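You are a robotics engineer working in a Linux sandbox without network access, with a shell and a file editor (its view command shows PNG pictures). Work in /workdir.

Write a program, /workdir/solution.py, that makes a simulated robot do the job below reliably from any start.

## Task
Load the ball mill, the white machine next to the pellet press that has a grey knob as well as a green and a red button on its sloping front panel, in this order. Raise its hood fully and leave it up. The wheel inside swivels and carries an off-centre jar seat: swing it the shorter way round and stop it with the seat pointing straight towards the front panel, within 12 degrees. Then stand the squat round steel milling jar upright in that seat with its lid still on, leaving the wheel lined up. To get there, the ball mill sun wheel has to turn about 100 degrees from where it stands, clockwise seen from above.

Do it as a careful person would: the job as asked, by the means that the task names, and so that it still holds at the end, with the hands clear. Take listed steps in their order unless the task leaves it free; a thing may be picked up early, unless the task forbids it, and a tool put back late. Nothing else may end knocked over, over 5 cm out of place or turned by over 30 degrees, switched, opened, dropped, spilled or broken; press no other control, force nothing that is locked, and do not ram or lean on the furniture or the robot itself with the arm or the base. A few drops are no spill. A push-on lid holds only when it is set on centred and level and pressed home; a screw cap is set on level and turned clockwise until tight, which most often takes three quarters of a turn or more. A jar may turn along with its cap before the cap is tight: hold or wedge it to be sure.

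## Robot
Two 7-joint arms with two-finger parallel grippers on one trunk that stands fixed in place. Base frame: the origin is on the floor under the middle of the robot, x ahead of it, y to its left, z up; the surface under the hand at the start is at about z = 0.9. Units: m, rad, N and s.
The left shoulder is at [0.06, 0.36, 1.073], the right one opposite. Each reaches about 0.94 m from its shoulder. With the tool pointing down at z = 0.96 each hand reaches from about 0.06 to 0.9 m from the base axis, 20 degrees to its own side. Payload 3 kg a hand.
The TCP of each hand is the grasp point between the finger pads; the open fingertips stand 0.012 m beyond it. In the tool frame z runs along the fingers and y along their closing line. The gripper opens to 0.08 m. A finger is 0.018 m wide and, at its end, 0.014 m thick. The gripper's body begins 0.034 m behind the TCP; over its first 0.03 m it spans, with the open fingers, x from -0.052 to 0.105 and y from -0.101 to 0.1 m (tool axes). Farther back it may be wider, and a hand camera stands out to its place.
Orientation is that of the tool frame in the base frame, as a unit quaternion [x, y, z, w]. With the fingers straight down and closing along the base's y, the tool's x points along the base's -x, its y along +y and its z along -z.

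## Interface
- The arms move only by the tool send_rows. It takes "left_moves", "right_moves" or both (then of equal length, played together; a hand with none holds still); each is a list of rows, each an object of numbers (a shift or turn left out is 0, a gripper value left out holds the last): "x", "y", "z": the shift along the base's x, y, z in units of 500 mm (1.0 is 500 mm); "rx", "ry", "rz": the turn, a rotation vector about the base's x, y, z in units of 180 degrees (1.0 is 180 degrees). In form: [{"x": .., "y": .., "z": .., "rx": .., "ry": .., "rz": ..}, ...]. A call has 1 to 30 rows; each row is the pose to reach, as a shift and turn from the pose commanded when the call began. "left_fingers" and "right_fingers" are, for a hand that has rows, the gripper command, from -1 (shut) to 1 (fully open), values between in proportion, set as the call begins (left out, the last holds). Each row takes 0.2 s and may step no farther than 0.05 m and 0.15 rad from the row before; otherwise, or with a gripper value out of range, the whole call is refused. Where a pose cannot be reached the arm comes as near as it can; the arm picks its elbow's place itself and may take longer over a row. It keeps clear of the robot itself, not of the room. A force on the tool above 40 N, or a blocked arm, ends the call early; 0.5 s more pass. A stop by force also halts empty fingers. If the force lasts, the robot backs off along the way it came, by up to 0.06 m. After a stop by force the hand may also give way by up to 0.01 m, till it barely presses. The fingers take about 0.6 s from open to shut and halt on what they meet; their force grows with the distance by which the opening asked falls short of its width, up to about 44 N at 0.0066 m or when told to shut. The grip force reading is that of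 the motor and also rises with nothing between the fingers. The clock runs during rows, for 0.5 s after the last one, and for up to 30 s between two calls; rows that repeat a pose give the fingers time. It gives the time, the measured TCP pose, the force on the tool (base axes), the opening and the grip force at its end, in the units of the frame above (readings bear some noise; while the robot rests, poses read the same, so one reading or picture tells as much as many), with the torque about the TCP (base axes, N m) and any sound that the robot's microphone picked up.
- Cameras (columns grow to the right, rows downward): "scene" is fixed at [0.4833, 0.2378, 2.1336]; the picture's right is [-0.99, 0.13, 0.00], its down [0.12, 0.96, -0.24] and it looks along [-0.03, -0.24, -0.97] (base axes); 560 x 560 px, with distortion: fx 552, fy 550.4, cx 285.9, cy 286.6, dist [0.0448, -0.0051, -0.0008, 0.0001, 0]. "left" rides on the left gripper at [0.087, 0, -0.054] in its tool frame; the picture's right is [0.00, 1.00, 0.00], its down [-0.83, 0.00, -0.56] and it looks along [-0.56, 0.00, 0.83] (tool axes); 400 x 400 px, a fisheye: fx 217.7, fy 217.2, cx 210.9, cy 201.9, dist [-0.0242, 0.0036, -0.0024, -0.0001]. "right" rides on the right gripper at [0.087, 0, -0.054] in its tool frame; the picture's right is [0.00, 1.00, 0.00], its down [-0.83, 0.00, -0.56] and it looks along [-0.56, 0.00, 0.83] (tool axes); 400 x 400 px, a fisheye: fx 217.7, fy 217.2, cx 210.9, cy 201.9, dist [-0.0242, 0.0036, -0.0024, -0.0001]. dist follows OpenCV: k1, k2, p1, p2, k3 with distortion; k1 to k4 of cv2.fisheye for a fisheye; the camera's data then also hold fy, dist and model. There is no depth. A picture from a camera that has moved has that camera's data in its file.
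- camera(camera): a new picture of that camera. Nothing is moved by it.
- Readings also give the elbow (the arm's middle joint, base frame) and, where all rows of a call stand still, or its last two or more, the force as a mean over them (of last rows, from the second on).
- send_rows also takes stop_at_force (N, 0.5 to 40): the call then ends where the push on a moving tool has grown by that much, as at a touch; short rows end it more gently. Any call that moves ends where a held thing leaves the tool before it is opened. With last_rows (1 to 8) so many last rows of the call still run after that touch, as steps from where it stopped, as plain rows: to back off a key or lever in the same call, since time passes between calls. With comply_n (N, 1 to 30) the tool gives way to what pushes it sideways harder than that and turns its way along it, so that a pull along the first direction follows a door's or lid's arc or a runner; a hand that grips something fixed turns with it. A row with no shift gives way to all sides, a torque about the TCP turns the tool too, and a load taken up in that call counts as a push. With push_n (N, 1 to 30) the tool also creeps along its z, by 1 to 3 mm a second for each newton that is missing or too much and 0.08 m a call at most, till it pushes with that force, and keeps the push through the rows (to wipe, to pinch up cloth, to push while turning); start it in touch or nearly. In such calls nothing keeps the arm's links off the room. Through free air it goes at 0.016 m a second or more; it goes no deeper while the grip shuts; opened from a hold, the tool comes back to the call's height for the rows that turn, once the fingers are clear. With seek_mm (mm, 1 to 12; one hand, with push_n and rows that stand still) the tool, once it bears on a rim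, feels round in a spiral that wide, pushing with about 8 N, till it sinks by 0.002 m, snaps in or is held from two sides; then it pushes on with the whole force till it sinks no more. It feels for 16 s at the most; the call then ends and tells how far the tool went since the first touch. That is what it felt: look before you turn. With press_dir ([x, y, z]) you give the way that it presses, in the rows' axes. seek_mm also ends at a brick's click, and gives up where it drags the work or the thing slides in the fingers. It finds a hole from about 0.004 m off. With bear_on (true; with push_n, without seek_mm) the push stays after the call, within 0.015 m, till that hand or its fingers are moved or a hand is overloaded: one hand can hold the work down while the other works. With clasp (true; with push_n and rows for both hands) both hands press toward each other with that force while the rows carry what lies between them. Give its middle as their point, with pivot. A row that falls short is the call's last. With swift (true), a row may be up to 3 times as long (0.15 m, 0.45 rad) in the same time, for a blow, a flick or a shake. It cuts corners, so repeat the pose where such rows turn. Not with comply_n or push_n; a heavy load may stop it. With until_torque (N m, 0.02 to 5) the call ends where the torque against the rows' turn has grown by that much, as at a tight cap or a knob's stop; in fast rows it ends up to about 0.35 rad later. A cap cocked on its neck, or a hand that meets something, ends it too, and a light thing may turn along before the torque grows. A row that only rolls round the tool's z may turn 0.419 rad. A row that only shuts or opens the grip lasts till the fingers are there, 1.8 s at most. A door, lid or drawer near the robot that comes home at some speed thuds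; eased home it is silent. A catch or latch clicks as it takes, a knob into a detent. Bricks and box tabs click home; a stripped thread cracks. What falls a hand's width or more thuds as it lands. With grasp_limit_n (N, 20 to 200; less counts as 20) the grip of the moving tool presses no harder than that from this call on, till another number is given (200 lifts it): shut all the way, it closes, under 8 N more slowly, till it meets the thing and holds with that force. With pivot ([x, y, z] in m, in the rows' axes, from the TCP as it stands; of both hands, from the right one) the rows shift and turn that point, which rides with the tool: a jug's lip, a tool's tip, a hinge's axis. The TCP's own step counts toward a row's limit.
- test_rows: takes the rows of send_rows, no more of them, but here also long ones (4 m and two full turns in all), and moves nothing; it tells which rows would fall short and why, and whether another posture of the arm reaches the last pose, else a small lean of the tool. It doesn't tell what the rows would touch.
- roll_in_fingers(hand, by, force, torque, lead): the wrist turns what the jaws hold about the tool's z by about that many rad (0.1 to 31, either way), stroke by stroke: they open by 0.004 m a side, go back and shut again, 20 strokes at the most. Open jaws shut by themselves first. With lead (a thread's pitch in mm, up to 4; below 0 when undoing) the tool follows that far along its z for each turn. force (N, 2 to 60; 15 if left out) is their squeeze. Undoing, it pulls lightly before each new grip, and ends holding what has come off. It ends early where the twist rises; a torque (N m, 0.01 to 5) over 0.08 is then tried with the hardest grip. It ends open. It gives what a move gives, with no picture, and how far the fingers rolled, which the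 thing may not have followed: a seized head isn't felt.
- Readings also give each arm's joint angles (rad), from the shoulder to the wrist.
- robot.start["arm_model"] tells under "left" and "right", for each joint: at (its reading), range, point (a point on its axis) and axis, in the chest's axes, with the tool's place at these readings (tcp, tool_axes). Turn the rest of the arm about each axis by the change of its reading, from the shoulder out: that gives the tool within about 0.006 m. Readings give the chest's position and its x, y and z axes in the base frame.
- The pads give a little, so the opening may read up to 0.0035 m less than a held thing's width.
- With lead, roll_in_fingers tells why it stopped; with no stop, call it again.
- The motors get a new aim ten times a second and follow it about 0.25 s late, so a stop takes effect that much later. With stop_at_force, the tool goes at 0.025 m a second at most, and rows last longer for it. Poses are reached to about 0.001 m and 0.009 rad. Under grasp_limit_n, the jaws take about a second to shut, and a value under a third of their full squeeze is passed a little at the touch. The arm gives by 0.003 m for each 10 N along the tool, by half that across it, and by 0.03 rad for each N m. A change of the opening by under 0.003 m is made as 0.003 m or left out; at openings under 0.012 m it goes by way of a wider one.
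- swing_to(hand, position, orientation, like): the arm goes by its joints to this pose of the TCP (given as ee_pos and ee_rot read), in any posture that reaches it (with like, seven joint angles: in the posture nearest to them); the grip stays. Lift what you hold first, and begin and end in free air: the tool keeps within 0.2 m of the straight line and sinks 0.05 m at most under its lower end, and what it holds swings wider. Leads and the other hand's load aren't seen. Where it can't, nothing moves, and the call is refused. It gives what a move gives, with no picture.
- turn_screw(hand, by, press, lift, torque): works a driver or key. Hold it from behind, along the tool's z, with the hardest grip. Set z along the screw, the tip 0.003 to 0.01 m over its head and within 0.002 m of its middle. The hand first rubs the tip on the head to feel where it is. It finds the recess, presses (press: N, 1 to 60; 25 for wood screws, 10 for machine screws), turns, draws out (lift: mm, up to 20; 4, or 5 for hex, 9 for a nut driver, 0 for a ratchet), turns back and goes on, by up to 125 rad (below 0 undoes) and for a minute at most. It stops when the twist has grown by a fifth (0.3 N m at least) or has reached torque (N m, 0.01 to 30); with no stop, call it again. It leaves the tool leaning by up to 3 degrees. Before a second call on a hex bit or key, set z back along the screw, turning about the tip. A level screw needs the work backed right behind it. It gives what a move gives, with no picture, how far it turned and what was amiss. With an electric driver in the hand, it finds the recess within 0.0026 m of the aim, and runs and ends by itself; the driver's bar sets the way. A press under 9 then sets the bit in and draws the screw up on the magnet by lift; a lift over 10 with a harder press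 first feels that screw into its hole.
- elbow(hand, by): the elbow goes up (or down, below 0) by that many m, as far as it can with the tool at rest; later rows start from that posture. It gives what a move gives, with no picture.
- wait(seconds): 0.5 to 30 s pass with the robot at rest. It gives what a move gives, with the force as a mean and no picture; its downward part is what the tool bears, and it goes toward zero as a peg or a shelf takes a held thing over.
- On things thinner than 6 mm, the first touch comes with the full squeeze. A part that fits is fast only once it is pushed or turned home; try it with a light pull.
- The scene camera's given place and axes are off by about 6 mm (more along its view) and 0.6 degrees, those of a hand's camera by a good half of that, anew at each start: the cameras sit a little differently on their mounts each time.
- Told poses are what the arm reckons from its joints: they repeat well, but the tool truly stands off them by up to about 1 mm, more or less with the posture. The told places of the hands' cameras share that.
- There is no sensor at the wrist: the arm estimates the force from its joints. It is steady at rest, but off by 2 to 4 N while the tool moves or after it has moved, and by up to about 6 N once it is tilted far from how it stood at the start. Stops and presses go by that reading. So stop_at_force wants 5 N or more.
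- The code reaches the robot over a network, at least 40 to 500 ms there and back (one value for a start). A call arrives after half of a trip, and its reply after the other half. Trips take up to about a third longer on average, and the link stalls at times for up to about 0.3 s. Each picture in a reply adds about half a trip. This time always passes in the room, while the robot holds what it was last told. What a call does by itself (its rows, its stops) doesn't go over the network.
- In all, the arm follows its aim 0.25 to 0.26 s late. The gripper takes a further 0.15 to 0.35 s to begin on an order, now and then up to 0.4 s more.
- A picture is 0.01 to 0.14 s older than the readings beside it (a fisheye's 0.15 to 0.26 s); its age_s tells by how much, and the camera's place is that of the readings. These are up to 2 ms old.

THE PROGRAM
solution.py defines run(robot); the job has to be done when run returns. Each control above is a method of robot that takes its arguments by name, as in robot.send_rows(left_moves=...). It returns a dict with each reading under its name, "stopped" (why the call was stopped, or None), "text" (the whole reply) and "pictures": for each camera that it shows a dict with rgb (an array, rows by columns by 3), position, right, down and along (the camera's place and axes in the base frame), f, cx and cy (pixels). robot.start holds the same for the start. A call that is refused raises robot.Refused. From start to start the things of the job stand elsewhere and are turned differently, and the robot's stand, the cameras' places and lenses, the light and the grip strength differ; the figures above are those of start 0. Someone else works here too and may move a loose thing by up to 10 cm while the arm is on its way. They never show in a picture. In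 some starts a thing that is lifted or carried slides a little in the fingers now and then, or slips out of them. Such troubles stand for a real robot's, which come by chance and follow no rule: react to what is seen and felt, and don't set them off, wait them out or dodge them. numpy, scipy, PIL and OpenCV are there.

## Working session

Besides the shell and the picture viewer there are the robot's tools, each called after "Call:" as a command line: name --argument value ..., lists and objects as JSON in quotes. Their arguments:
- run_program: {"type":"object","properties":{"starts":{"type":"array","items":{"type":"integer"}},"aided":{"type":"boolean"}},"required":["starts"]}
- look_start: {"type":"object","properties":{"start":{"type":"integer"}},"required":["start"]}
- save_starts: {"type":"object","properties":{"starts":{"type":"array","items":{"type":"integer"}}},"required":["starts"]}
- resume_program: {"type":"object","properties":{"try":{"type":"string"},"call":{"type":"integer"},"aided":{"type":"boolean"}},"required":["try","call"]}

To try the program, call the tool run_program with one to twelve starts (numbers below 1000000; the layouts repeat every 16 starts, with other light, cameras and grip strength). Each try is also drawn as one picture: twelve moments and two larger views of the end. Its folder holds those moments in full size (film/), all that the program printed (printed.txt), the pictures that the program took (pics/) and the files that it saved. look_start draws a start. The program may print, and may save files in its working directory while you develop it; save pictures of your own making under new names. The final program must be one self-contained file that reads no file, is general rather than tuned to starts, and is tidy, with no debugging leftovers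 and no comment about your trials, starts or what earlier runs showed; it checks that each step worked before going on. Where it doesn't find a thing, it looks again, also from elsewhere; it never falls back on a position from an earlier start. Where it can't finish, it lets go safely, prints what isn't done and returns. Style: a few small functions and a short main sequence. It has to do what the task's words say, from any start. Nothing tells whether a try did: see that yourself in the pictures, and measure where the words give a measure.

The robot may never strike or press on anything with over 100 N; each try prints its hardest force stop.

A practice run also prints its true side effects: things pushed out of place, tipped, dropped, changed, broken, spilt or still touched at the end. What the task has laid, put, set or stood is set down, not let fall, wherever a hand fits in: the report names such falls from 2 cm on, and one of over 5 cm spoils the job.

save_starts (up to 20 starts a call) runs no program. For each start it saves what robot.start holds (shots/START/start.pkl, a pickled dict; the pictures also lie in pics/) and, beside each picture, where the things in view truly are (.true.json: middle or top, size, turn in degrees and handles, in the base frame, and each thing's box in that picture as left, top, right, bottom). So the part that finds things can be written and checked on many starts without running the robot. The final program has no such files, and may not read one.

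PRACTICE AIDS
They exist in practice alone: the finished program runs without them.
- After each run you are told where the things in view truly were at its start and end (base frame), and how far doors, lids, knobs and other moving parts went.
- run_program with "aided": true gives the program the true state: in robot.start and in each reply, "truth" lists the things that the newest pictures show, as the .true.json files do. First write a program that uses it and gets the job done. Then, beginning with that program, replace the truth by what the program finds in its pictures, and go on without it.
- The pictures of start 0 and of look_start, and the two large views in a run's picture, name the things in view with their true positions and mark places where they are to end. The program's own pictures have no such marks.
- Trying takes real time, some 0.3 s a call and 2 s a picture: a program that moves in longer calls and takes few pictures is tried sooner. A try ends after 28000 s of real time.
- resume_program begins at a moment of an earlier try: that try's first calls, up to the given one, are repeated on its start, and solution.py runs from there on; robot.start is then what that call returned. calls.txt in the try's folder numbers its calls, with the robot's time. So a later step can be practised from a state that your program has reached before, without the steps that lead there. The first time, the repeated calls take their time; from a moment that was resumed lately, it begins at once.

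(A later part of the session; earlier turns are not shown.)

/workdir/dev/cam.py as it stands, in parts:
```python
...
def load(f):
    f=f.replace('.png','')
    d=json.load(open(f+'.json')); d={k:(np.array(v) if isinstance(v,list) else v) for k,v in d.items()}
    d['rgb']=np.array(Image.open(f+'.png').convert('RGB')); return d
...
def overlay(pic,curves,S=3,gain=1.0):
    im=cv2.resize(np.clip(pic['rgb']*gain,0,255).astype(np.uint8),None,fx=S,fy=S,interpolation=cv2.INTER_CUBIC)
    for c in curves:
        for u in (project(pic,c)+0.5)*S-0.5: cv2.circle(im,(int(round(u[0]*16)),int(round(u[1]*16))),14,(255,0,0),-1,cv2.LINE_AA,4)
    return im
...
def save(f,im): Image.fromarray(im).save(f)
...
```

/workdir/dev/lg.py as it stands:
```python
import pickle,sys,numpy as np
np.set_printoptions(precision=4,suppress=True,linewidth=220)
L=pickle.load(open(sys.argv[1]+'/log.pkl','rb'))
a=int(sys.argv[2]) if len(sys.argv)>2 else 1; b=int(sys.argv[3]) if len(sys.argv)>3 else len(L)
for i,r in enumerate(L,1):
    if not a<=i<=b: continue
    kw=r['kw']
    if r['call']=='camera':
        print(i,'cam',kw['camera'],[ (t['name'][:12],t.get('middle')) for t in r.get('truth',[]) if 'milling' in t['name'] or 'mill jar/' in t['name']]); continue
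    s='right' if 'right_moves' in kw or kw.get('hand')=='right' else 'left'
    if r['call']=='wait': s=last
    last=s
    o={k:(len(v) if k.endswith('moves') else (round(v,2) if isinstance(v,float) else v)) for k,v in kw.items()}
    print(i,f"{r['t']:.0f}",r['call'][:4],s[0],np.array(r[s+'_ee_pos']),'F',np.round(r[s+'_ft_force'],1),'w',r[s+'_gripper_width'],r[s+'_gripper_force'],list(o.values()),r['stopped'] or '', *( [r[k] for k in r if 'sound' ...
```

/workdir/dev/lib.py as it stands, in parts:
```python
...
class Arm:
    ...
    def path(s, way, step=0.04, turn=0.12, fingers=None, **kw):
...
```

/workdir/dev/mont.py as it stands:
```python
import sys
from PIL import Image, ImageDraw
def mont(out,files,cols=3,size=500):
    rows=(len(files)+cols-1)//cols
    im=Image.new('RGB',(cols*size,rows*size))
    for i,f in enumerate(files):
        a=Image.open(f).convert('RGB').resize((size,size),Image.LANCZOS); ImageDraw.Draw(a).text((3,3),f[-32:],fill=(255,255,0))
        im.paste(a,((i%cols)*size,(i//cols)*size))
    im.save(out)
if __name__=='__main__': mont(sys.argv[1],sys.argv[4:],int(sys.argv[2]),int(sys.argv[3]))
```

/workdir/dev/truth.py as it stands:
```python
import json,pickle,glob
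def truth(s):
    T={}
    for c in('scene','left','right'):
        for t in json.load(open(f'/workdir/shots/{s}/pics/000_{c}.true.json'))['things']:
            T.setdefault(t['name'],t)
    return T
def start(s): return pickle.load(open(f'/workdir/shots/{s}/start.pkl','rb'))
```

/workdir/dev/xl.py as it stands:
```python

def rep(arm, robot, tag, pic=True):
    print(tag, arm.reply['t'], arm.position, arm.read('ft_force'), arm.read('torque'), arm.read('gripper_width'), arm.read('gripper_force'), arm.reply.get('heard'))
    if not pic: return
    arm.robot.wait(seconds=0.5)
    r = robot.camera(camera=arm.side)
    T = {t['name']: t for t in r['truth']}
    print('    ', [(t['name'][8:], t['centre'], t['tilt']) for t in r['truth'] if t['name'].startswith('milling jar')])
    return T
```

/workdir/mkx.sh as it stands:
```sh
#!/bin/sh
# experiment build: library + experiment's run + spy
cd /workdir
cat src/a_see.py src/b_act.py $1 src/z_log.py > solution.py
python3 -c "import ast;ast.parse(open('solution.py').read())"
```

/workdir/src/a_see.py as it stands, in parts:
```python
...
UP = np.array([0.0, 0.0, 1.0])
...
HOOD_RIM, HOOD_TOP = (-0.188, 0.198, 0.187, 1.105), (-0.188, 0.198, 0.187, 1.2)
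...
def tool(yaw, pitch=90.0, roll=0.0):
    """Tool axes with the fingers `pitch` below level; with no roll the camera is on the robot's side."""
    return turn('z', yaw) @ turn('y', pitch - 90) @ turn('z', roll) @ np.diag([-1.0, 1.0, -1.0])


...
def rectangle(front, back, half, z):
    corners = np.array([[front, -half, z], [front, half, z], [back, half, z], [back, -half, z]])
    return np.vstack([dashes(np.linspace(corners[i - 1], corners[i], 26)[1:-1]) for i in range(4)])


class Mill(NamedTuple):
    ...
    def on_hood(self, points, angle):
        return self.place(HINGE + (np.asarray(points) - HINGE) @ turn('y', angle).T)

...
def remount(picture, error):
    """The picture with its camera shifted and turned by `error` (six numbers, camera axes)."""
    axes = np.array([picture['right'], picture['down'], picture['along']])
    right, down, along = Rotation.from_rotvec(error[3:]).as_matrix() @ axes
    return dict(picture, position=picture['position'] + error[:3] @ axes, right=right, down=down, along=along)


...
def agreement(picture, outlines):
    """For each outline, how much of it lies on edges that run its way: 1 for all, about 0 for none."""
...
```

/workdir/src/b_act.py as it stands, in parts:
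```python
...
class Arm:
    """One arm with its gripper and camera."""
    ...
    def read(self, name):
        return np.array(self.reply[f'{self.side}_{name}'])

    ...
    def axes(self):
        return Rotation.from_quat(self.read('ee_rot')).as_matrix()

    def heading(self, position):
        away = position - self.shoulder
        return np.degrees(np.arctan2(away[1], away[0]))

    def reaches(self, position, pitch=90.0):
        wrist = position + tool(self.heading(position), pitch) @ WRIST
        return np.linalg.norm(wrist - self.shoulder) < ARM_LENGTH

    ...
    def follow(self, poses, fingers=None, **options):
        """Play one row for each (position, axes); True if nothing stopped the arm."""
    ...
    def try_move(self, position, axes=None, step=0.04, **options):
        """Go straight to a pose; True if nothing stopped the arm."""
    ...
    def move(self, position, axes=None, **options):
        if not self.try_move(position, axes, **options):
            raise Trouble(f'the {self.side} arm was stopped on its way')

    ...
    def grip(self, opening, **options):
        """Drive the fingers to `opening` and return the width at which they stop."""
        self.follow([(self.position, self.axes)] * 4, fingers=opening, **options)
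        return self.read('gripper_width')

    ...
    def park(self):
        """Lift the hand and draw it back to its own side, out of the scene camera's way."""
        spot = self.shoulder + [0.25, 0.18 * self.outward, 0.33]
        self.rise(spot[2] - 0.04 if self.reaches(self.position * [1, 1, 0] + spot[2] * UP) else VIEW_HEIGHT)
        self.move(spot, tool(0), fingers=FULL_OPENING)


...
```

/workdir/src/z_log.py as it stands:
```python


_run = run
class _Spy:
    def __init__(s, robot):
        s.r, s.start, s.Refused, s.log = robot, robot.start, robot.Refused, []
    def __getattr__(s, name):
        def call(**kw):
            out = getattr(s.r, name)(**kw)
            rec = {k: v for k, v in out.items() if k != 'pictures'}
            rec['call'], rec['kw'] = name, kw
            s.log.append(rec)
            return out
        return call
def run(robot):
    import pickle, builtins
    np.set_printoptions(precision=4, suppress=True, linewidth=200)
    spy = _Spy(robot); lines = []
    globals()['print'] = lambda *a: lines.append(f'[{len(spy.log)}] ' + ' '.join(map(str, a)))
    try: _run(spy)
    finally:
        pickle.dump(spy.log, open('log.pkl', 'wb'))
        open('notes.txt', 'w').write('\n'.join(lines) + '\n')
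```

Call:
resume_program --try "010_start0" --call 62 --aided true

```text
start 0: the program ran to its end; ended at 173 s after 19 calls; force stops 0; side effects: mill jar/cap was pushed out of place; mill jar/cap came off; mill jar/cap is still touched; picture: runs/027_start0/film.png
truly, at the start (base frame, m): ball mill hood middle [0.614, 0.13, 1.164], turned to -0.0 degrees (shut 0.0, open 100.0); ball mill sun wheel middle [0.61, 0.132, 1.086], turned to 100.0 degrees (shut 0.0, open 360.0); milling jar middle [0.31, -0.203, 0.926], turned -90.0 degrees; ball mill jar seat top [0.622, 0.061, 1.09], turned 10.0 degrees; pellet press pump lever middle [0.561, 0.539, 1.185], turned to -0.0 degrees (shut 0.0, open 38.0); powder jar middle [0.777, -0.297, 1.585], turned -103.0 degrees; sealed slurry tube cap middle [0.38, -0.368, 1.012], turned -90.0 degrees; roller mixer front roller middle [0.682, -0.352, 0.97], turned to 0.0 degrees (shut 0.0, open 360.0); sealed slurry tube cap middle [0.38, -0.418, 1.012], turned -90.0 degrees; ball mill power switch middle [0.36, 0.28, 1.026], turned to -0.0 degrees (shut 0.0, open 36.0); roller mixer rear roller middle [0.718, -0.352, 0.97], turned to 0.0 degrees (shut 0.0, open 360.0); sealed slurry tube cap middle [0.38, -0.468, 1.012], turned -90.0 degrees; roller mixer motor switch middle [0.599, -0.215, 0.967], turned to -0.0 degrees (shut 0.0, open 36.0); bench centrifuge power switch middle [0.454, -0.62, 1.046], turned to -0.0 degrees (shut 0.0, open 36.0); roller mixer middle [0.699, -0.32, 0.955], turned -90.0 degrees; pellet press guard door middle [0.494, 0.703, 1.143], turned to 0.0 degrees (shut 0.0, open 110.0)
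truly, at the end (base frame, m): ball mill hood middle [0.912, 0.13, 1.296], turned to 100.0 degrees (shut 0.0, open 100.0); ball mill sun wheel middle [0.612, 0.13, 1.086], turned to 4.9 degrees (shut 0.0, open 360.0); milling jar middle [0.539, 0.122, 1.116], turned -44.0 degrees; ball mill jar seat top [0.54, 0.124, 1.09], turned -85.0 degrees; milling jar cap middle [0.537, 0.128, 1.211], turned -49.0 degrees; ball mill speed knob middle [0.363, 0.19, 1.02], turned to 0.0 degrees (shut 0.0, open 180.0); ball mill start button middle [0.355, 0.08, 0.998], slid to -0.0 (shut 0.0, open 0.003); ball mill power switch middle [0.36, 0.28, 1.026], turned to -0.0 degrees (shut 0.0, open 36.0); ball mill stop button middle [0.355, 0.01, 0.998], slid to -0.0 (shut 0.0, open 0.003); bench centrifuge power switch middle [0.454, -0.62, 1.046], turned to -0.0 degrees (shut 0.0, open 36.0); sealed slurry tube cap middle [0.38, -0.468, 1.012], turned -90.0 degrees; pellet press pump lever middle [0.561, 0.539, 1.185], turned to -0.0 degrees (shut 0.0, open 38.0); sealed slurry tube cap middle [0.38, -0.418, 1.012], turned -90.0 degrees; roller mixer motor switch middle [0.599, -0.215, 0.967], turned to -0.0 degrees (shut 0.0, open 36.0); sealed slurry tube cap middle [0.38, -0.368, 1.012], turned -90.0 degrees; bench centrifuge start button middle [0.449, -0.72, 1.016], slid to -0.0 (shut 0.0, open 0.003)
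truly, parts that move: ball mill hood turns from 0 (shut) to 100 (open) degrees: -0 at the start, -0 to 100 on the way, 100 at the end; ball mill sun wheel turns from 0 (shut) to 360 (open) degrees: 100 at the start, 1.4 to 100 on the way, 4.9 at the end; pellet press pump lever turns from 0 (shut) to 38 (open) degrees: -0 at the start, -0 to -0 on the way, -0 at the end; roller mixer front roller turns from 0 (shut) to 360 (open) degrees: 0 at the start, 0 to 0 on the way, 0 at the end; ball mill power switch turns from 0 (shut) to 36 (open) degrees: -0 at the start, -0 to -0 on the way, -0 at the end; roller mixer rear roller turns from 0 (shut) to 360 (open) degrees: 0 at the start, 0 to 0 on the way, 0 at the end; roller mixer motor switch turns from 0 (shut) to 36 (open) degrees: -0 at the start, -0 to -0 on the way, -0 at the end; bench centrifuge power switch turns from 0 (shut) to 36 (open) degrees: -0 at the start, -0 to -0 on the way, -0 at the end
```

```bash
cd /workdir && D=$(ls -d runs/* | tail -1); cat $D/notes.txt; python3 dev/mont.py dev/m0.png 4 400 $(ls $D/pics/*left.png | tail -8) 2>/dev/null
```

```text
[5] above 154.1 [0.5408 0.1278 1.2014] [ 0.3  0.6 -6.3] [-0.13 -0.02  0.05] 0.0695 43.9 None
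[7]      [('jar', [0.54, 0.127, 1.17], 0), ('jar cap', [0.54, 0.128, 1.205], 0)]
[8] in 161.1 [0.5393 0.1279 1.148 ] [ 0.1  0.3 -1.6] [0.14 0.12 0.2 ] 0.0695 43.8 None
[10]      [('jar', [0.539, 0.128, 1.117], 0), ('jar cap', [0.539, 0.128, 1.152], 0)]
[11] pry 4 164.1 [0.5407 0.1295 1.1498] [ 0.5  1.7 -1.2] [ 0.25 -0.19  0.2 ] 0.0695 43.8 None
[13]      [('jar', [0.539, 0.127, 1.119], 4), ('jar cap', [0.54, 0.13, 1.154], 4)]
[14] pry 8 167.3 [0.5405 0.1278 1.1529] [-0.2 -2.4  1. ] [ 0.06 -0.04  0.09] 0.0695 44.2 pop
[16]      [('jar', [0.539, 0.122, 1.116], 0), ('jar cap', [0.539, 0.128, 1.158], 9)]
[17] lifted 170.7 [0.5379 0.1281 1.207 ] [0.2 0.6 0. ] [-0.16  0.01  0.02] 0.0695 44.3 None
[19]      [('jar', [0.539, 0.122, 1.116], 0), ('jar cap', [0.537, 0.128, 1.211], 1)]
```

```bash
cd /workdir && cat > dev/x6.py <<'E'
def run(robot):
    arm = Arm(robot, 'left')
    R = arm.axes
    T = rep(arm, robot, 'begin')
    off = np.array(T['milling jar cap']['centre']) - arm.position
    for dx in (0.005, 0.003, 0.0015, 0):
        T = rep(arm, robot, f'try {dx}')
        goal = np.array(T['milling jar']['centre']) + [dx, 0, 0.035] - off
        arm.move(goal + 0.02 * UP, R); arm.move(goal + 0.02 * UP, R)
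        arm.try_move(goal - 0.004 * UP, R, step=0.001, stop_at_force=6)
        rep(arm, robot, 'touch')
        if arm.reply.get('heard'): break
        for f in (10, 20, 30):
            arm.follow([(arm.position, R)] * 8, push_n=f)
            h = arm.reply.get('heard')
            rep(arm, robot, f'push {f}')
            if h: break
        if h: break
        arm.move(goal + 0.03 * UP, R)
    arm.move(goal + 0.01 * UP, R)
    rep(arm, robot, 'pull')
    arm.try_move(goal, R, step=0.001, stop_at_force=12)
    arm.grip(0.08)
    arm.move(goal + 0.08 * UP, R)
    rep(arm, robot, 'end')
E
cat dev/xl.py dev/x6.py > /tmp/x.py; ./mkx.sh /tmp/x.py; tail -1 runs/027_start0/calls.txt
```

```text
81 172.5 s camera
```

Call:
resume_program --try "027_start0" --call 81 --aided true

```text
start 0: the program ran to its end; ended at 266 s after 60 calls; force stops 0; side effects: none; picture: runs/028_start0/film.png
truly, at the start (base frame, m): ball mill hood middle [0.614, 0.13, 1.164], turned to -0.0 degrees (shut 0.0, open 100.0); ball mill sun wheel middle [0.61, 0.132, 1.086], turned to 100.0 degrees (shut 0.0, open 360.0); milling jar middle [0.31, -0.203, 0.926], turned -90.0 degrees; ball mill jar seat top [0.622, 0.061, 1.09], turned 10.0 degrees; pellet press pump lever middle [0.561, 0.539, 1.185], turned to -0.0 degrees (shut 0.0, open 38.0); powder jar middle [0.777, -0.297, 1.585], turned -103.0 degrees; sealed slurry tube cap middle [0.38, -0.368, 1.012], turned -90.0 degrees; roller mixer front roller middle [0.682, -0.352, 0.97], turned to 0.0 degrees (shut 0.0, open 360.0); sealed slurry tube cap middle [0.38, -0.418, 1.012], turned -90.0 degrees; ball mill power switch middle [0.36, 0.28, 1.026], turned to -0.0 degrees (shut 0.0, open 36.0);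 roller mixer rear roller middle [0.718, -0.352, 0.97], turned to 0.0 degrees (shut 0.0, open 360.0); sealed slurry tube cap middle [0.38, -0.468, 1.012], turned -90.0 degrees; roller mixer motor switch middle [0.599, -0.215, 0.967], turned to -0.0 degrees (shut 0.0, open 36.0); bench centrifuge power switch middle [0.454, -0.62, 1.046], turned to -0.0 degrees (shut 0.0, open 36.0); roller mixer middle [0.699, -0.32, 0.955], turned -90.0 degrees; pellet press guard door middle [0.494, 0.703, 1.143], turned to 0.0 degrees (shut 0.0, open 110.0)
truly, at the end (base frame, m): ball mill hood middle [0.912, 0.13, 1.296], turned to 100.0 degrees (shut 0.0, open 100.0); ball mill sun wheel middle [0.612, 0.13, 1.086], turned to 5.5 degrees (shut 0.0, open 360.0); milling jar middle [0.54, 0.121, 1.116], turned -44.0 degrees; ball mill jar seat top [0.54, 0.123, 1.09], turned -84.0 degrees; milling jar cap middle [0.54, 0.121, 1.152], turned -50.0 degrees; ball mill speed knob middle [0.363, 0.19, 1.02], turned to 0.0 degrees (shut 0.0, open 180.0); ball mill start button middle [0.355, 0.08, 0.998], slid to -0.0 (shut 0.0, open 0.003); ball mill stop button middle [0.355, 0.01, 0.998], slid to -0.0 (shut 0.0, open 0.003); ball mill power switch middle [0.36, 0.28, 1.026], turned to -0.0 degrees (shut 0.0, open 36.0); bench centrifuge power switch middle [0.454, -0.62, 1.046], turned to -0.0 degrees (shut 0.0, open 36.0); sealed slurry tube cap middle [0.38, -0.468, 1.012], turned -90.0 degrees; sealed slurry tube cap middle [0.38, -0.418, 1.012], turned -90.0 degrees; pellet press pump lever middle [0.561, 0.539, 1.185], turned to -0.0 degrees (shut 0.0, open 38.0); roller mixer motor switch middle [0.599, -0.215, 0.967], turned to -0.0 degrees (shut 0.0, open 36.0); sealed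 slurry tube cap middle [0.38, -0.368, 1.012], turned -90.0 degrees; bench centrifuge start button middle [0.449, -0.72, 1.016], slid to -0.0 (shut 0.0, open 0.003)
truly, parts that move: ball mill hood turns from 0 (shut) to 100 (open) degrees: -0 at the start, -0 to 100 on the way, 100 at the end; ball mill sun wheel turns from 0 (shut) to 360 (open) degrees: 100 at the start, 1.4 to 100 on the way, 5.5 at the end; pellet press pump lever turns from 0 (shut) to 38 (open) degrees: -0 at the start, -0 to -0 on the way, -0 at the end; roller mixer front roller turns from 0 (shut) to 360 (open) degrees: 0 at the start, 0 to 0 on the way, 0 at the end; ball mill power switch turns from 0 (shut) to 36 (open) degrees: -0 at the start, -0 to -0 on the way, -0 at the end; roller mixer rear roller turns from 0 (shut) to 360 (open) degrees: 0 at the start, 0 to 0 on the way, 0 at the end; roller mixer motor switch turns from 0 (shut) to 36 (open) degrees: -0 at the start, -0 to -0 on the way, -0 at the end; bench centrifuge power switch turns from 0 (shut) to 36 (open) degrees: -0 at the start, -0 to -0 on the way, -0 at the end
```

```bash
cd /workdir && D=$(ls -d runs/* | tail -1); cat $D/notes.txt | cut -c1-170; python3 dev/mont.py dev/m0.png 4 400 $(ls $D/pics/*left.png | head -4) $(ls $D/pics/*left.png | tail -4) 2>/dev/null
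```

```text
[0] begin 172.5 [0.5378 0.1277 1.2075] [-0.2  0.4 -0.4] [-0.14 -0.01  0.06] 0.0695 44.0 None
[2]      [('jar', [0.539, 0.122, 1.116], 0), ('jar cap', [0.537, 0.128, 1.211], 1)]
[2] try 0.005 172.5 [0.5378 0.1277 1.2075] [-0.2  0.4 -0.4] [-0.14 -0.01  0.06] 0.0695 44.0 None
[4]      [('jar', [0.539, 0.122, 1.116], 0), ('jar cap', [0.537, 0.128, 1.211], 1)]
[7] stopped in row 23 (left hand): the force on the tool changed by as much as was asked; the commanded pose now lies on the row's line, as far along as the tool got
[7] touch 185.0 [0.5455 0.1221 1.148 ] [ 0.  -0.3  2.8] [-0.08 -0.05  0.1 ] 0.0695 43.8 None
[9]      [('jar', [0.539, 0.122, 1.116], 0), ('jar cap', [0.545, 0.122, 1.152], 1)]
[10] push 10 189.7 [0.5455 0.122  1.1478] [-0.5  0.7  9.8] [ 0.09 -0.07  0.16] 0.0695 43.6 None
[12]      [('jar', [0.539, 0.122, 1.116], 0), ('jar cap', [0.545, 0.122, 1.152], 0)]
[13] push 20 194.2 [0.5457 0.1219 1.1476] [ 0.7  1.3 18.7] [ 0.31 -0.2   0.13] 0.0695 43.8 None
[15]      [('jar', [0.539, 0.122, 1.116], 0), ('jar cap', [0.545, 0.122, 1.152], 0)]
[16] push 30 198.8 [0.5459 0.1217 1.1479] [-3.   3.8 27.8] [ 0.53 -0.41  0.22] 0.0695 44.2 None
[18]      [('jar', [0.539, 0.122, 1.117], 0), ('jar cap', [0.545, 0.122, 1.152], 1)]
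[19] try 0.003 202.1 [0.544  0.1216 1.1662] [-0.2  1.3 -1.3] [-0.22 -0.01  0.09] 0.0695 43.2 None
[21]      [('jar', [0.539, 0.122, 1.116], 0), ('jar cap', [0.543, 0.122, 1.17], 2)]
[24] stopped in row 22 (left hand): the force on the tool changed by as much as was asked; the commanded pose now lies on the row's line, as far along as the tool got
[24] touch 211.9 [0.5428 0.1214 1.1491] [-0.9  1.   2.2] [-0.14 -0.06  0.18] 0.0695 43.7 None
[26]      [('jar', [0.539, 0.122, 1.116], 0), ('jar cap', [0.542, 0.122, 1.153], 1)]
[27] push 10 216.5 [0.5429 0.1216 1.1477] [-2.   3.1  9.2] [-0.18 -0.09  0.26] 0.0695 44.5 None
[29]      [('jar', [0.539, 0.122, 1.117], 0), ('jar cap', [0.542, 0.122, 1.152], 0)]
[30] push 20 221.1 [0.543  0.1215 1.1475] [-0.7  3.3 17.8] [ 0.09 -0.11  0.25] 0.0695 44.2 None
[32]      [('jar', [0.539, 0.122, 1.116], 0), ('jar cap', [0.542, 0.121, 1.151], 0)]
[33] push 30 225.6 [0.5432 0.1211 1.1473] [-2.3  3.1 28.3] [ 0.26 -0.1   0.26] 0.069 41.9 None
[35]      [('jar', [0.539, 0.121, 1.116], 0), ('jar cap', [0.543, 0.121, 1.151], 0)]
[36] try 0.0015 229.0 [0.5418 0.1225 1.1648] [-0.8  1.2 -0.8] [-0.18  0.08  0.11] 0.0695 42.9 None
[38]      [('jar', [0.539, 0.121, 1.116], 0), ('jar cap', [0.541, 0.123, 1.17], 1)]
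[41] stopped in row 23 (left hand): the force on the tool changed by as much as was asked; the commanded pose now lies on the row's line, as far along as the tool got
[41] touch 239.1 [0.5418 0.1207 1.1488] [0.7 0.7 2. ] [-0.02  0.11  0.11] 0.0695 43.8 None
[43]      [('jar', [0.541, 0.121, 1.116], 0), ('jar cap', [0.541, 0.121, 1.153], 0)]
[44] push 10 243.8 [0.542  0.1207 1.1485] [-0.1  1.   8.7] [0.08 0.05 0.13] 0.0695 43.8 None
[46]      [('jar', [0.541, 0.121, 1.116], 0), ('jar cap', [0.541, 0.121, 1.153], 0)]
[47] push 20 248.6 [0.5419 0.1205 1.1482] [-0.3  2.  18.6] [0.01 0.01 0.17] 0.0695 43.7 None
[49]      [('jar', [0.541, 0.121, 1.116], 0), ('jar cap', [0.541, 0.121, 1.152], 0)]
[50] push 30 253.1 [0.5419 0.1208 1.1475] [-3.1  5.  29.1] [-0.03 -0.12  0.28] 0.0695 43.2 snap
[52]      [('jar', [0.541, 0.121, 1.116], 0), ('jar cap', [0.541, 0.121, 1.152], 0)]
[53] pull 256.3 [0.541  0.1212 1.1478] [2.3 1.1 4.3] [ 0.02 -0.25  0.15] 0.0695 43.6 None
[55]      [('jar', [0.54, 0.121, 1.117], 0), ('jar cap', [0.54, 0.121, 1.152], 0)]
[58] end 263.4 [0.5413 0.12   1.2259] [-0.3  1.   0.3] [-0.13  0.03  0.18] 0.0796 0.0 None
[60]      [('jar', [0.54, 0.121, 1.116], 0), ('jar cap', [0.54, 0.121, 1.152], 0)]
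```

View /workdir/dev/m0.png

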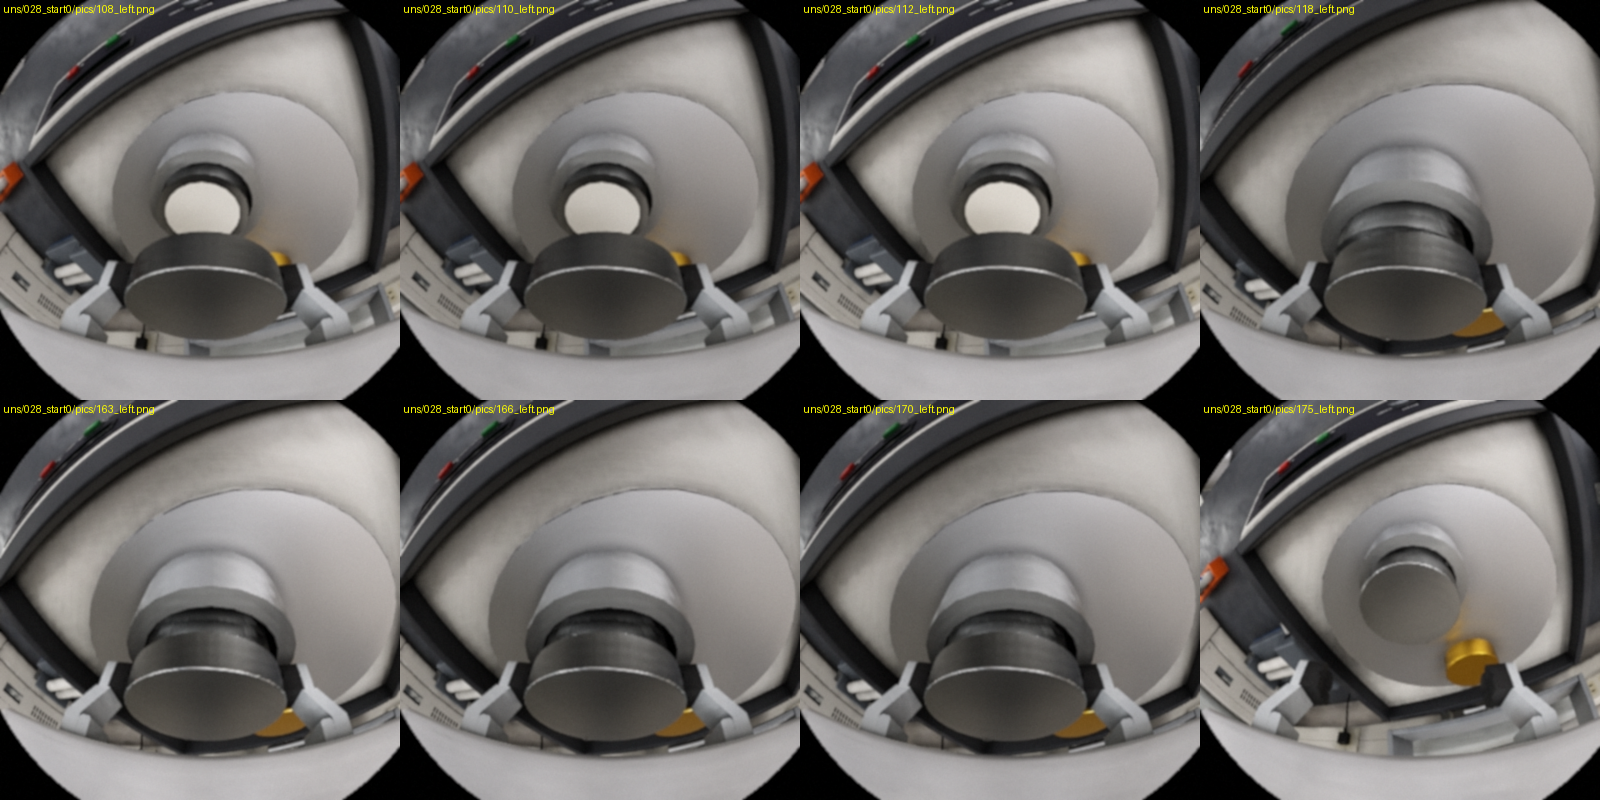

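```bash
cd /workdir && python3 dev/lg.py runs/010_start0 18 50 | cut -c1-150; cat > dev/h1.py <<'E'
import sys; sys.path.insert(0,'dev')
import cam, pickle
exec(open('src/a_see.py').read())
mill=Mill(0.61004,0.12886,0.106,100.3); err=np.array([0.0028,-0.0009,-0.0018,0.0028,0.0017,0.0073])
L=pickle.load(open('runs/010_start0/log.pkl','rb'))
ims=[]
for f,i in (('027',21),('040',30),('050',37)):
    p=remount(cam.load(f'runs/010_start0/pics/{f}_left'),err)
    a=[t['now'] for t in L[i-1]['truth'] if t['name']=='ball mill hood'][0]
    box=np.vstack([rectangle(*HOOD_RIM),rectangle(*HOOD_TOP)])
    A=np.arange(max(a-6,0),a+8,1.0); print(a,np.round(agreement(p,[mill.on_hood(box,x) for x in A]),2))
    ims.append(cam.overlay(p,[mill.on_hood(box,a)[:,0]],S=2))
cam.save('dev/a.png',np.hstack(ims))
E
python3 dev/h1.py
```

```text
18 cam left [('milling jar', None)]
19 39 send l [0.3505 0.1285 1.3602] F [-0.9  1.2  1.7] w 0.0 33.5 [9, -1.0] 
20 40 wait l [0.3502 0.1282 1.3603] F [0.4 1.5 1.1] w 0.0 33.9 [0.5] 
21 cam left [('milling jar', None)]
22 44 send l [0.331  0.1282 1.1896] F [-0.3  1.8  1.7] w 0.0399 0.0 [14, 0.0] 
23 47 send l [0.3876 0.1284 1.1507] F [0.2 2.4 0.2] w 0.0399 0.1 [7] 
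24 50 send l [0.3879 0.1288 1.1508] F [-1.4  3.2  1.9] w 0.0099 27.1 [20, 4, -1.0] 
25 57 send l [0.7421 0.129  1.5306] F [-1.8  2.4  0.4] w 0.0099 22.1 [30] 
26 59 send l [0.7415 0.1292 1.5322] F [-1.9  1.8  1.6] w 0.0347 0.1 [4, -0.12] 
27 61 send l [0.6753 0.1295 1.5479] F [ 0.9  2.5 -0.7] w 0.0348 0.1 [4] 
28 65 send l [0.3504 0.1276 1.3597] F [1.7 2.3 0.2] w 0.0 6.6 [14, -1.0] 
29 66 wait l [0.35   0.1275 1.3602] F [0.1 2.5 0.9] w 0.0 6.5 [0.5] 
30 cam left [('milling jar', None)]
31 70 send l [0.7005 0.3121 1.2937] F [0.  1.6 1.3] w 0.0 6.6 [11, -1.0] 
32 72 send l [0.7257 0.3122 1.3047] F [-0.4  2.   0.4] w 0.0 6.3 [3] 
33 79 send l [0.838  0.312  1.3156] F [-1.2  3.1  1.1] w 0.0 6.3 [30] 
34 80 send l [0.7912 0.3124 1.3322] F [-0.1  2.9  0.8] w 0.0 5.8 [2] 
35 84 send l [0.3497 0.1285 1.3613] F [-0.5  1.1  0.1] w 0.0 6.1 [12, -1.0] 
36 86 wait l [0.3498 0.1282 1.361 ] F [-0.6  2.   0.8] w 0.0 6.5 [0.5] 
37 cam left [('milling jar', None)]
38 89 send l [0.6218 0.0589 1.1698] F [-1.7  0.7  0.9] w 0.0281 0.1 [9, -0.3] 
39 92 send l [0.6242 0.0602 1.1258] F [-1.2  0.5  2.3] w 0.0281 0.1 [8, 9] 
40 98 send l [0.5396 0.1297 1.1252] F [0.  0.7 0. ] w 0.0281 0.1 [28] 
41 100 send l [0.5392 0.1298 1.2016] F [-1.4  0.3 -0.6] w 0.0281 0.0 [4] 
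42 103 send l [0.5255 0.1287 1.1997] F [-0.9 -0.4 -0.1] w 0.0801 0.0 [9, 1.0] 
43 104 wait l [0.5254 0.1285 1.1993] F [-1.4  0.3  0.8] w 0.0801 0.1 [0.5] 
44 cam left [('milling jar', None)]
45 110 send l [0.5247 0.1284 1.1999] F [-0.8  0.1  1.9] w 0.0801 0.0 [22, 1.0] 
46 112 wait l [0.5249 0.1286 1.1999] F [-0.9  0.1  2.1] w 0.0801 0.1 [0.5] 
47 cam left [('milling jar', None)]
48 116 send l [0.5254 0.1287 1.2002] F [0.3 1.2 0.9] w 0.0801 0.1 [11, 1.0] 
49 117 wait l [0.5253 0.1286 1.2002] F [0.2 1.7 1.2] w 0.0801 0.0 [0.5] 
50 cam left [('milling jar', None)]
-0.0 [0.6  0.42 0.26 0.26 0.27 0.33 0.3  0.36]
73.9 [0.49 0.53 0.58 0.6  0.65 0.7  0.69 0.67 0.67 0.64 0.63 0.6  0.57 0.52]
100.0 [0.49 0.45 0.43 0.48 0.48 0.5  0.59 0.67 0.75 0.8  0.77 0.75 0.69 0.62]
```

View /workdir/dev/a.png

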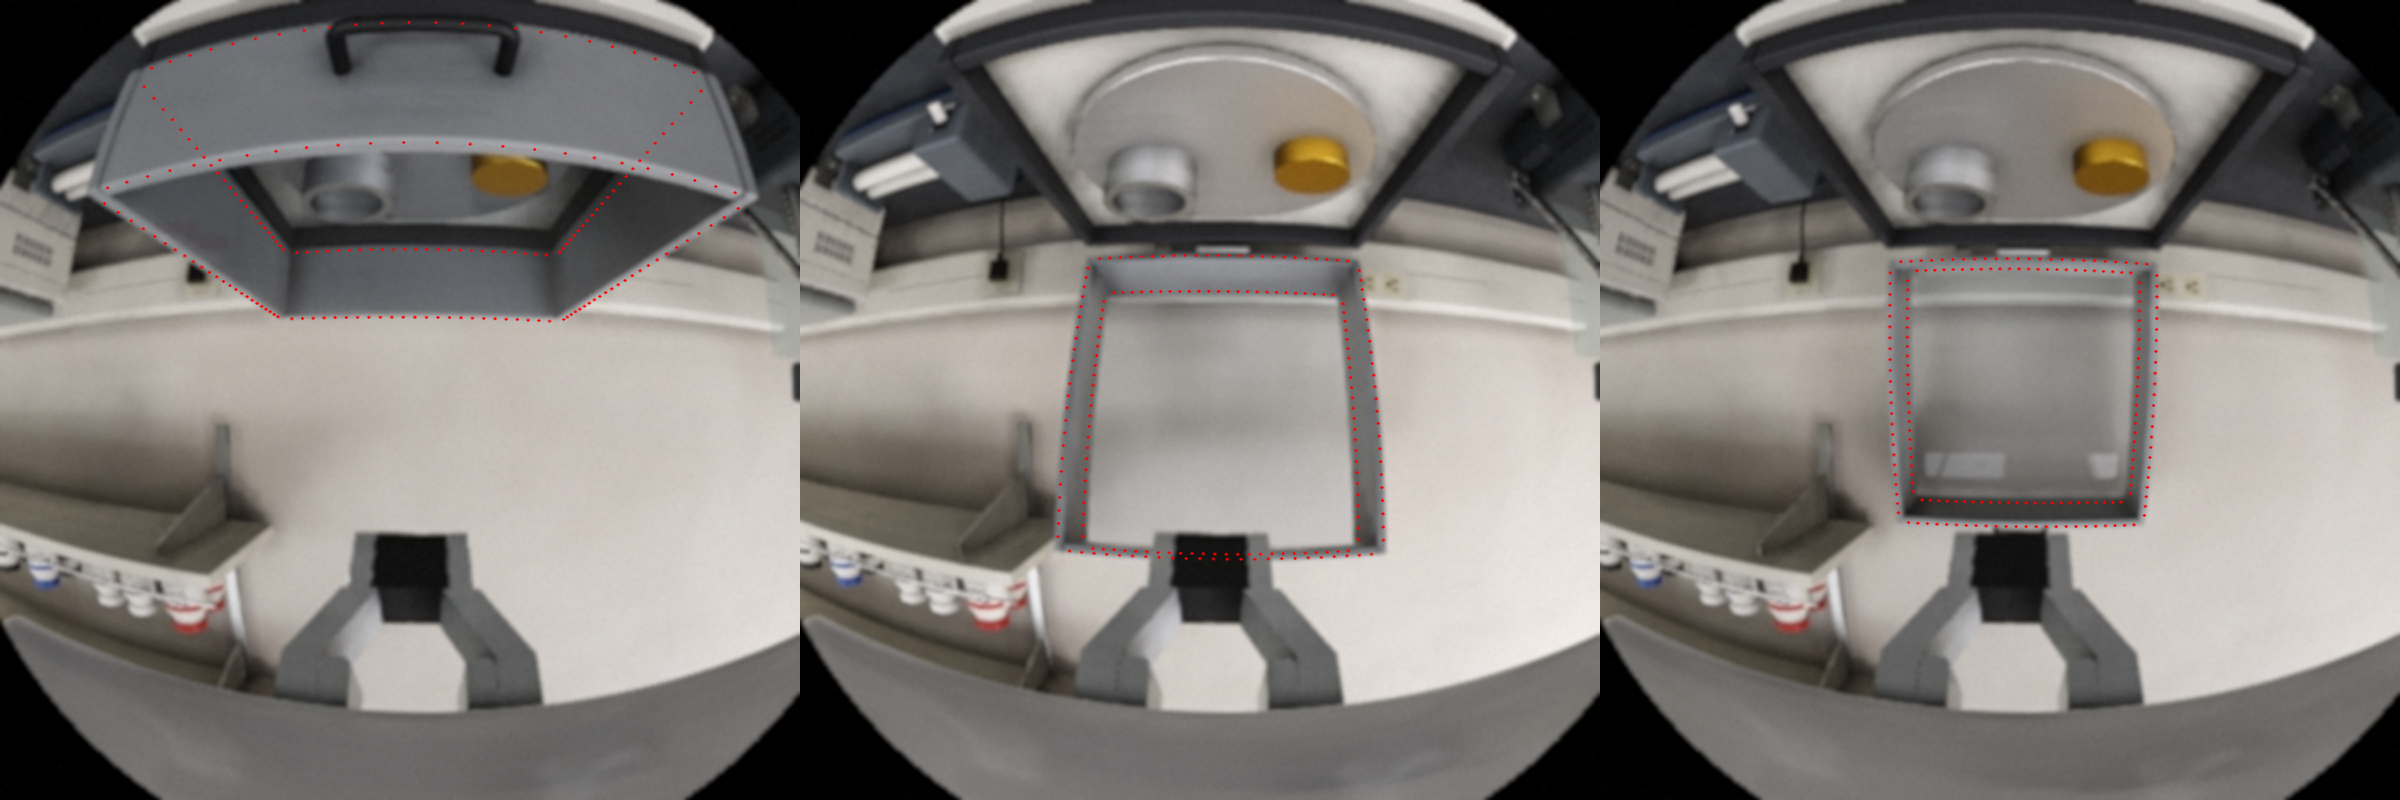

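```bash
cd /workdir && python3 - <<'E'
import sys; sys.path.insert(0,'dev')
from truth import *
for s in range(16):
    T=truth(s); print(s,T['milling jar']['centre'][:2],T['ball mill sun wheel']['pivot'][:2],T['tube rack']['centre'][:2] if 'tube rack' in T else None,end=' | ')
E
cat > dev/x7.py <<'E'
def run(robot):
    arms = Arm(robot, 'left'), Arm(robot, 'right')
    for a in arms: a.park()
    def test(arm, poses):
        rows = [np.r_[(p - arm.position) / 0.5, Rotation.from_matrix(R @ arm.axes.T).as_rotvec() / np.pi] for p, R in poses]
        return robot.test_rows(**{f'{arm.side}_moves': [dict(zip(('x', 'y', 'z', 'rx', 'ry', 'rz'), r.tolist())) for r in rows]})
    arm = arms[0]
    for p in ((0.28, -0.32), (0.31, -0.2)):
        R = tool(-66); print(test(arm, [(np.r_[p, 1.17], R), (np.r_[p, 0.93], R)]))
    for arm in arms:
        for y in (-0.48, -0.42, -0.36, -0.3, -0.24, -0.18, -0.12):
            line = ''
            for x in (0.22, 0.26, 0.3, 0.36, 0.42, 0.5):
                for d in (-60, 0, 60):
                    p = np.array([x, y, 0.9445]); R = tool(arm.heading(p) + d)
                    t = test(arm, [(p + 0.17 * UP, R), (p, R)])['text']
                    line += 'o' if 'other arm' in t else 's' if 'short' in t else '.'
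                line += ('R' if arm.reaches(p + 0.125 * UP) else '-') + '  '
            print(arm.side, y, line)
E
./mkx.sh dev/x7.py
```

```text
0 [0.31, -0.203] [0.61, 0.13] None | 1 [0.249, -0.13] [0.61, 0.13] None | 2 [0.31, -0.227] [0.61, 0.13] None | 3 [0.41, -0.133] [0.71, 0.23] None | 4 [0.31, -0.198] [0.61, 0.13] None | 5 [0.307, -0.18] [0.66, 0.08] None | 6 [0.499, -0.18] [0.71, 0.08] [0.569, -0.42] | 7 [0.31, -0.301] [0.61, 0.13] None | 8 [0.36, -0.273] [0.66, 0.18] None | 9 [0.36, -0.23] [0.66, 0.08] None | 10 [0.31, -0.282] [0.61, 0.13] None | 11 [0.434, -0.08] [0.66, 0.18] [0.504, -0.32] | 12 [0.401, -0.18] [0.66, 0.08] None | 13 [0.348, -0.13] [0.61, 0.13] None | 14 [0.36, -0.323] [0.66, 0.03] None | 15 [0.36, -0.222] [0.66, 0.08] None | 
```

Call:
run_program --starts '[14]' --aided true

```text
start 14: the program ran to its end; ended at 150 s after 258 calls; force stops 0; side effects: none; picture: runs/029_start14/film.png
truly, at the start (base frame, m): ball mill hood middle [0.664, 0.03, 1.164], turned to -0.0 degrees (shut 0.0, open 100.0); ball mill sun wheel middle [0.66, 0.032, 1.086], turned to 100.0 degrees (shut 0.0, open 360.0); milling jar middle [0.36, -0.323, 0.926], turned -90.0 degrees; ball mill jar seat top [0.672, -0.039, 1.09], turned 10.0 degrees; pellet press pump lever middle [0.611, 0.439, 1.185], turned to -0.0 degrees (shut 0.0, open 38.0); pellet press guard door middle [0.544, 0.603, 1.143], turned to 0.0 degrees (shut 0.0, open 110.0); roller mixer motor switch middle [0.649, -0.315, 0.967], turned to -0.0 degrees (shut 0.0, open 36.0); sealed slurry tube cap middle [0.43, -0.488, 1.012], turned -90.0 degrees; pellet press ram middle [0.65, 0.61, 1.05], slid to -0.0 (shut 0.0, open 0.025); ball mill power switch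 middle [0.41, 0.18, 1.026], turned to -0.0 degrees (shut 0.0, open 36.0); sealed slurry tube cap middle [0.43, -0.538, 1.012], turned -90.0 degrees; roller mixer front roller middle [0.732, -0.452, 0.97], turned to 0.0 degrees (shut 0.0, open 360.0); pellet press release valve middle [0.52, 0.54, 0.97], turned to -0.0 degrees (shut 0.0, open 180.0); sealed slurry tube cap middle [0.43, -0.588, 1.012], turned -90.0 degrees; roller mixer rear roller middle [0.768, -0.452, 0.97], turned to 0.0 degrees (shut 0.0, open 360.0); sealed slurry tube middle [0.43, -0.488, 0.955], turned -90.0 degrees
truly, at the end (base frame, m): ball mill hood middle [0.664, 0.03, 1.164], turned to -0.0 degrees (shut 0.0, open 100.0); ball mill sun wheel middle [0.66, 0.032, 1.086], turned to 100.0 degrees (shut 0.0, open 360.0); milling jar middle [0.36, -0.323, 0.926], turned -90.0 degrees; ball mill jar seat top [0.672, -0.039, 1.09], turned 10.0 degrees; pellet press guard door middle [0.544, 0.603, 1.143], turned to 0.0 degrees (shut 0.0, open 110.0); pellet press pump lever middle [0.611, 0.439, 1.185], turned to -0.0 degrees (shut 0.0, open 38.0); sealed slurry tube cap middle [0.43, -0.538, 1.012], turned -90.0 degrees; sealed slurry tube cap middle [0.43, -0.588, 1.012], turned -90.0 degrees; sealed slurry tube cap middle [0.43, -0.488, 1.012], turned -90.0 degrees; bench centrifuge power switch middle [0.504, -0.72, 1.046], turned to -0.0 degrees (shut 0.0, open 36.0)
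truly, parts that move: ball mill hood turns from 0 (shut) to 100 (open) degrees: -0 at the start, -0 to -0 on the way, -0 at the end; ball mill sun wheel turns from 0 (shut) to 360 (open) degrees: 100 at the start, 100 to 100 on the way, 100 at the end; pellet press pump lever turns from 0 (shut) to 38 (open) degrees: -0 at the start, -0 to -0 on the way, -0 at the end; pellet press guard door turns from 0 (shut) to 110 (open) degrees: 0 at the start, 0 to 0 on the way, 0 at the end; roller mixer motor switch turns from 0 (shut) to 36 (open) degrees: -0 at the start, -0 to -0 on the way, -0 at the end; pellet press ram slides from 0 (shut) to 25 (open) mm: -0 at the start, -0 to -0 on the way, -0 at the end; ball mill power switch turns from 0 (shut) to 36 (open) degrees: -0 at the start, -0 to -0 on the way, -0 at the end; roller mixer front roller turns from 0 (shut) to 360 (open) degrees: 0 at the start, 0 to 0 on the way, 0 at the end
```

```bash
cd /workdir && D=$(ls -d runs/* | tail -1); cat $D/notes.txt | cut -c1-700
```

```text
[5] {'stopped': None, 'text': 'every row is in reach', 'every row is in reach': '', 'truth': [{'name': 'ball mill hood', 'centre': [0.664, 0.03, 1.164], 'handles': [[0.438, 0.03, 1.15]], 'moves': 'turns', 'axis': [0.0, 1.0, 0.0], 'pivot': [0.868, 0.03, 1.105], 'now': -0.0, 'shut_open': [0.0, 100.0]}, {'name': 'ball mill sun wheel', 'centre': [0.66, 0.032, 1.086], 'moves': 'turns', 'axis': [0.0, 0.0, 1.0], 'pivot': [0.66, 0.03, 1.08], 'now': 100.0, 'shut_open': [0.0, 360.0]}, {'name': 'milling jar', 'centre': [0.36, -0.323, 0.926], 'size': [0.064, 0.064, 0.053], 'yaw': -90.0, 'tilt': 0, 'foot_top_z': [0.9, 0.953]}, {'name': 'ball mill jar seat', 'top': [0.672, -0.039, 1.09], 'size': [0.068, 0
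[6] {'stopped': None, 'text': 'every row is in reach', 'every row is in reach': '', 'truth': [{'name': 'ball mill hood', 'centre': [0.664, 0.03, 1.164], 'handles': [[0.438, 0.03, 1.15]], 'moves': 'turns', 'axis': [0.0, 1.0, 0.0], 'pivot': [0.868, 0.03, 1.105], 'now': -0.0, 'shut_open': [0.0, 100.0]}, {'name': 'ball mill sun wheel', 'centre': [0.66, 0.032, 1.086], 'moves': 'turns', 'axis': [0.0, 0.0, 1.0], 'pivot': [0.66, 0.03, 1.08], 'now': 100.0, 'shut_open': [0.0, 360.0]}, {'name': 'milling jar', 'centre': [0.36, -0.323, 0.926], 'size': [0.064, 0.064, 0.053], 'yaw': -90.0, 'tilt': 0, 'foot_top_z': [0.9, 0.953]}, {'name': 'ball mill jar seat', 'top': [0.672, -0.039, 1.09], 'size': [0.068, 0
[24] left -0.48 sss-  sss-  sss-  sss-  sss-  sss-  
[42] left -0.42 sss-  sss-  sss-  sss-  sss-  sss-  
[60] left -0.36 oooR  ...R  ...R  sss-  sss-  sss-  
[78] left -0.3 .ooR  ...R  ...R  ...R  ...R  sss-  
[96] left -0.24 .o.R  ...R  ...R  ...R  ...R  ...R  
[114] left -0.18 ...R  ...R  ...R  ...R  ...R  ...R  
[132] left -0.12 ...R  ...R  ...R  ...R  ...R  ...R  
[150] right -0.48 sssR  sssR  ...R  ...R  ...R  ...R  
[168] right -0.42 sssR  sssR  ...R  ...R  ...R  ...R  
[186] right -0.36 sssR  sssR  ...R  ...R  ...R  ...R  
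[204] right -0.3 sssR  sssR  ...R  ...R  ...R  ...R  
[222] right -0.24 sssR  sssR  ...R  ...R  ...R  ...R  
[240] right -0.18 ...R  ...R  ...R  ...R  ...R  ...R  
[258] right -0.12 ...R  ...R  ...R  ...R  ...R  ...R  
```

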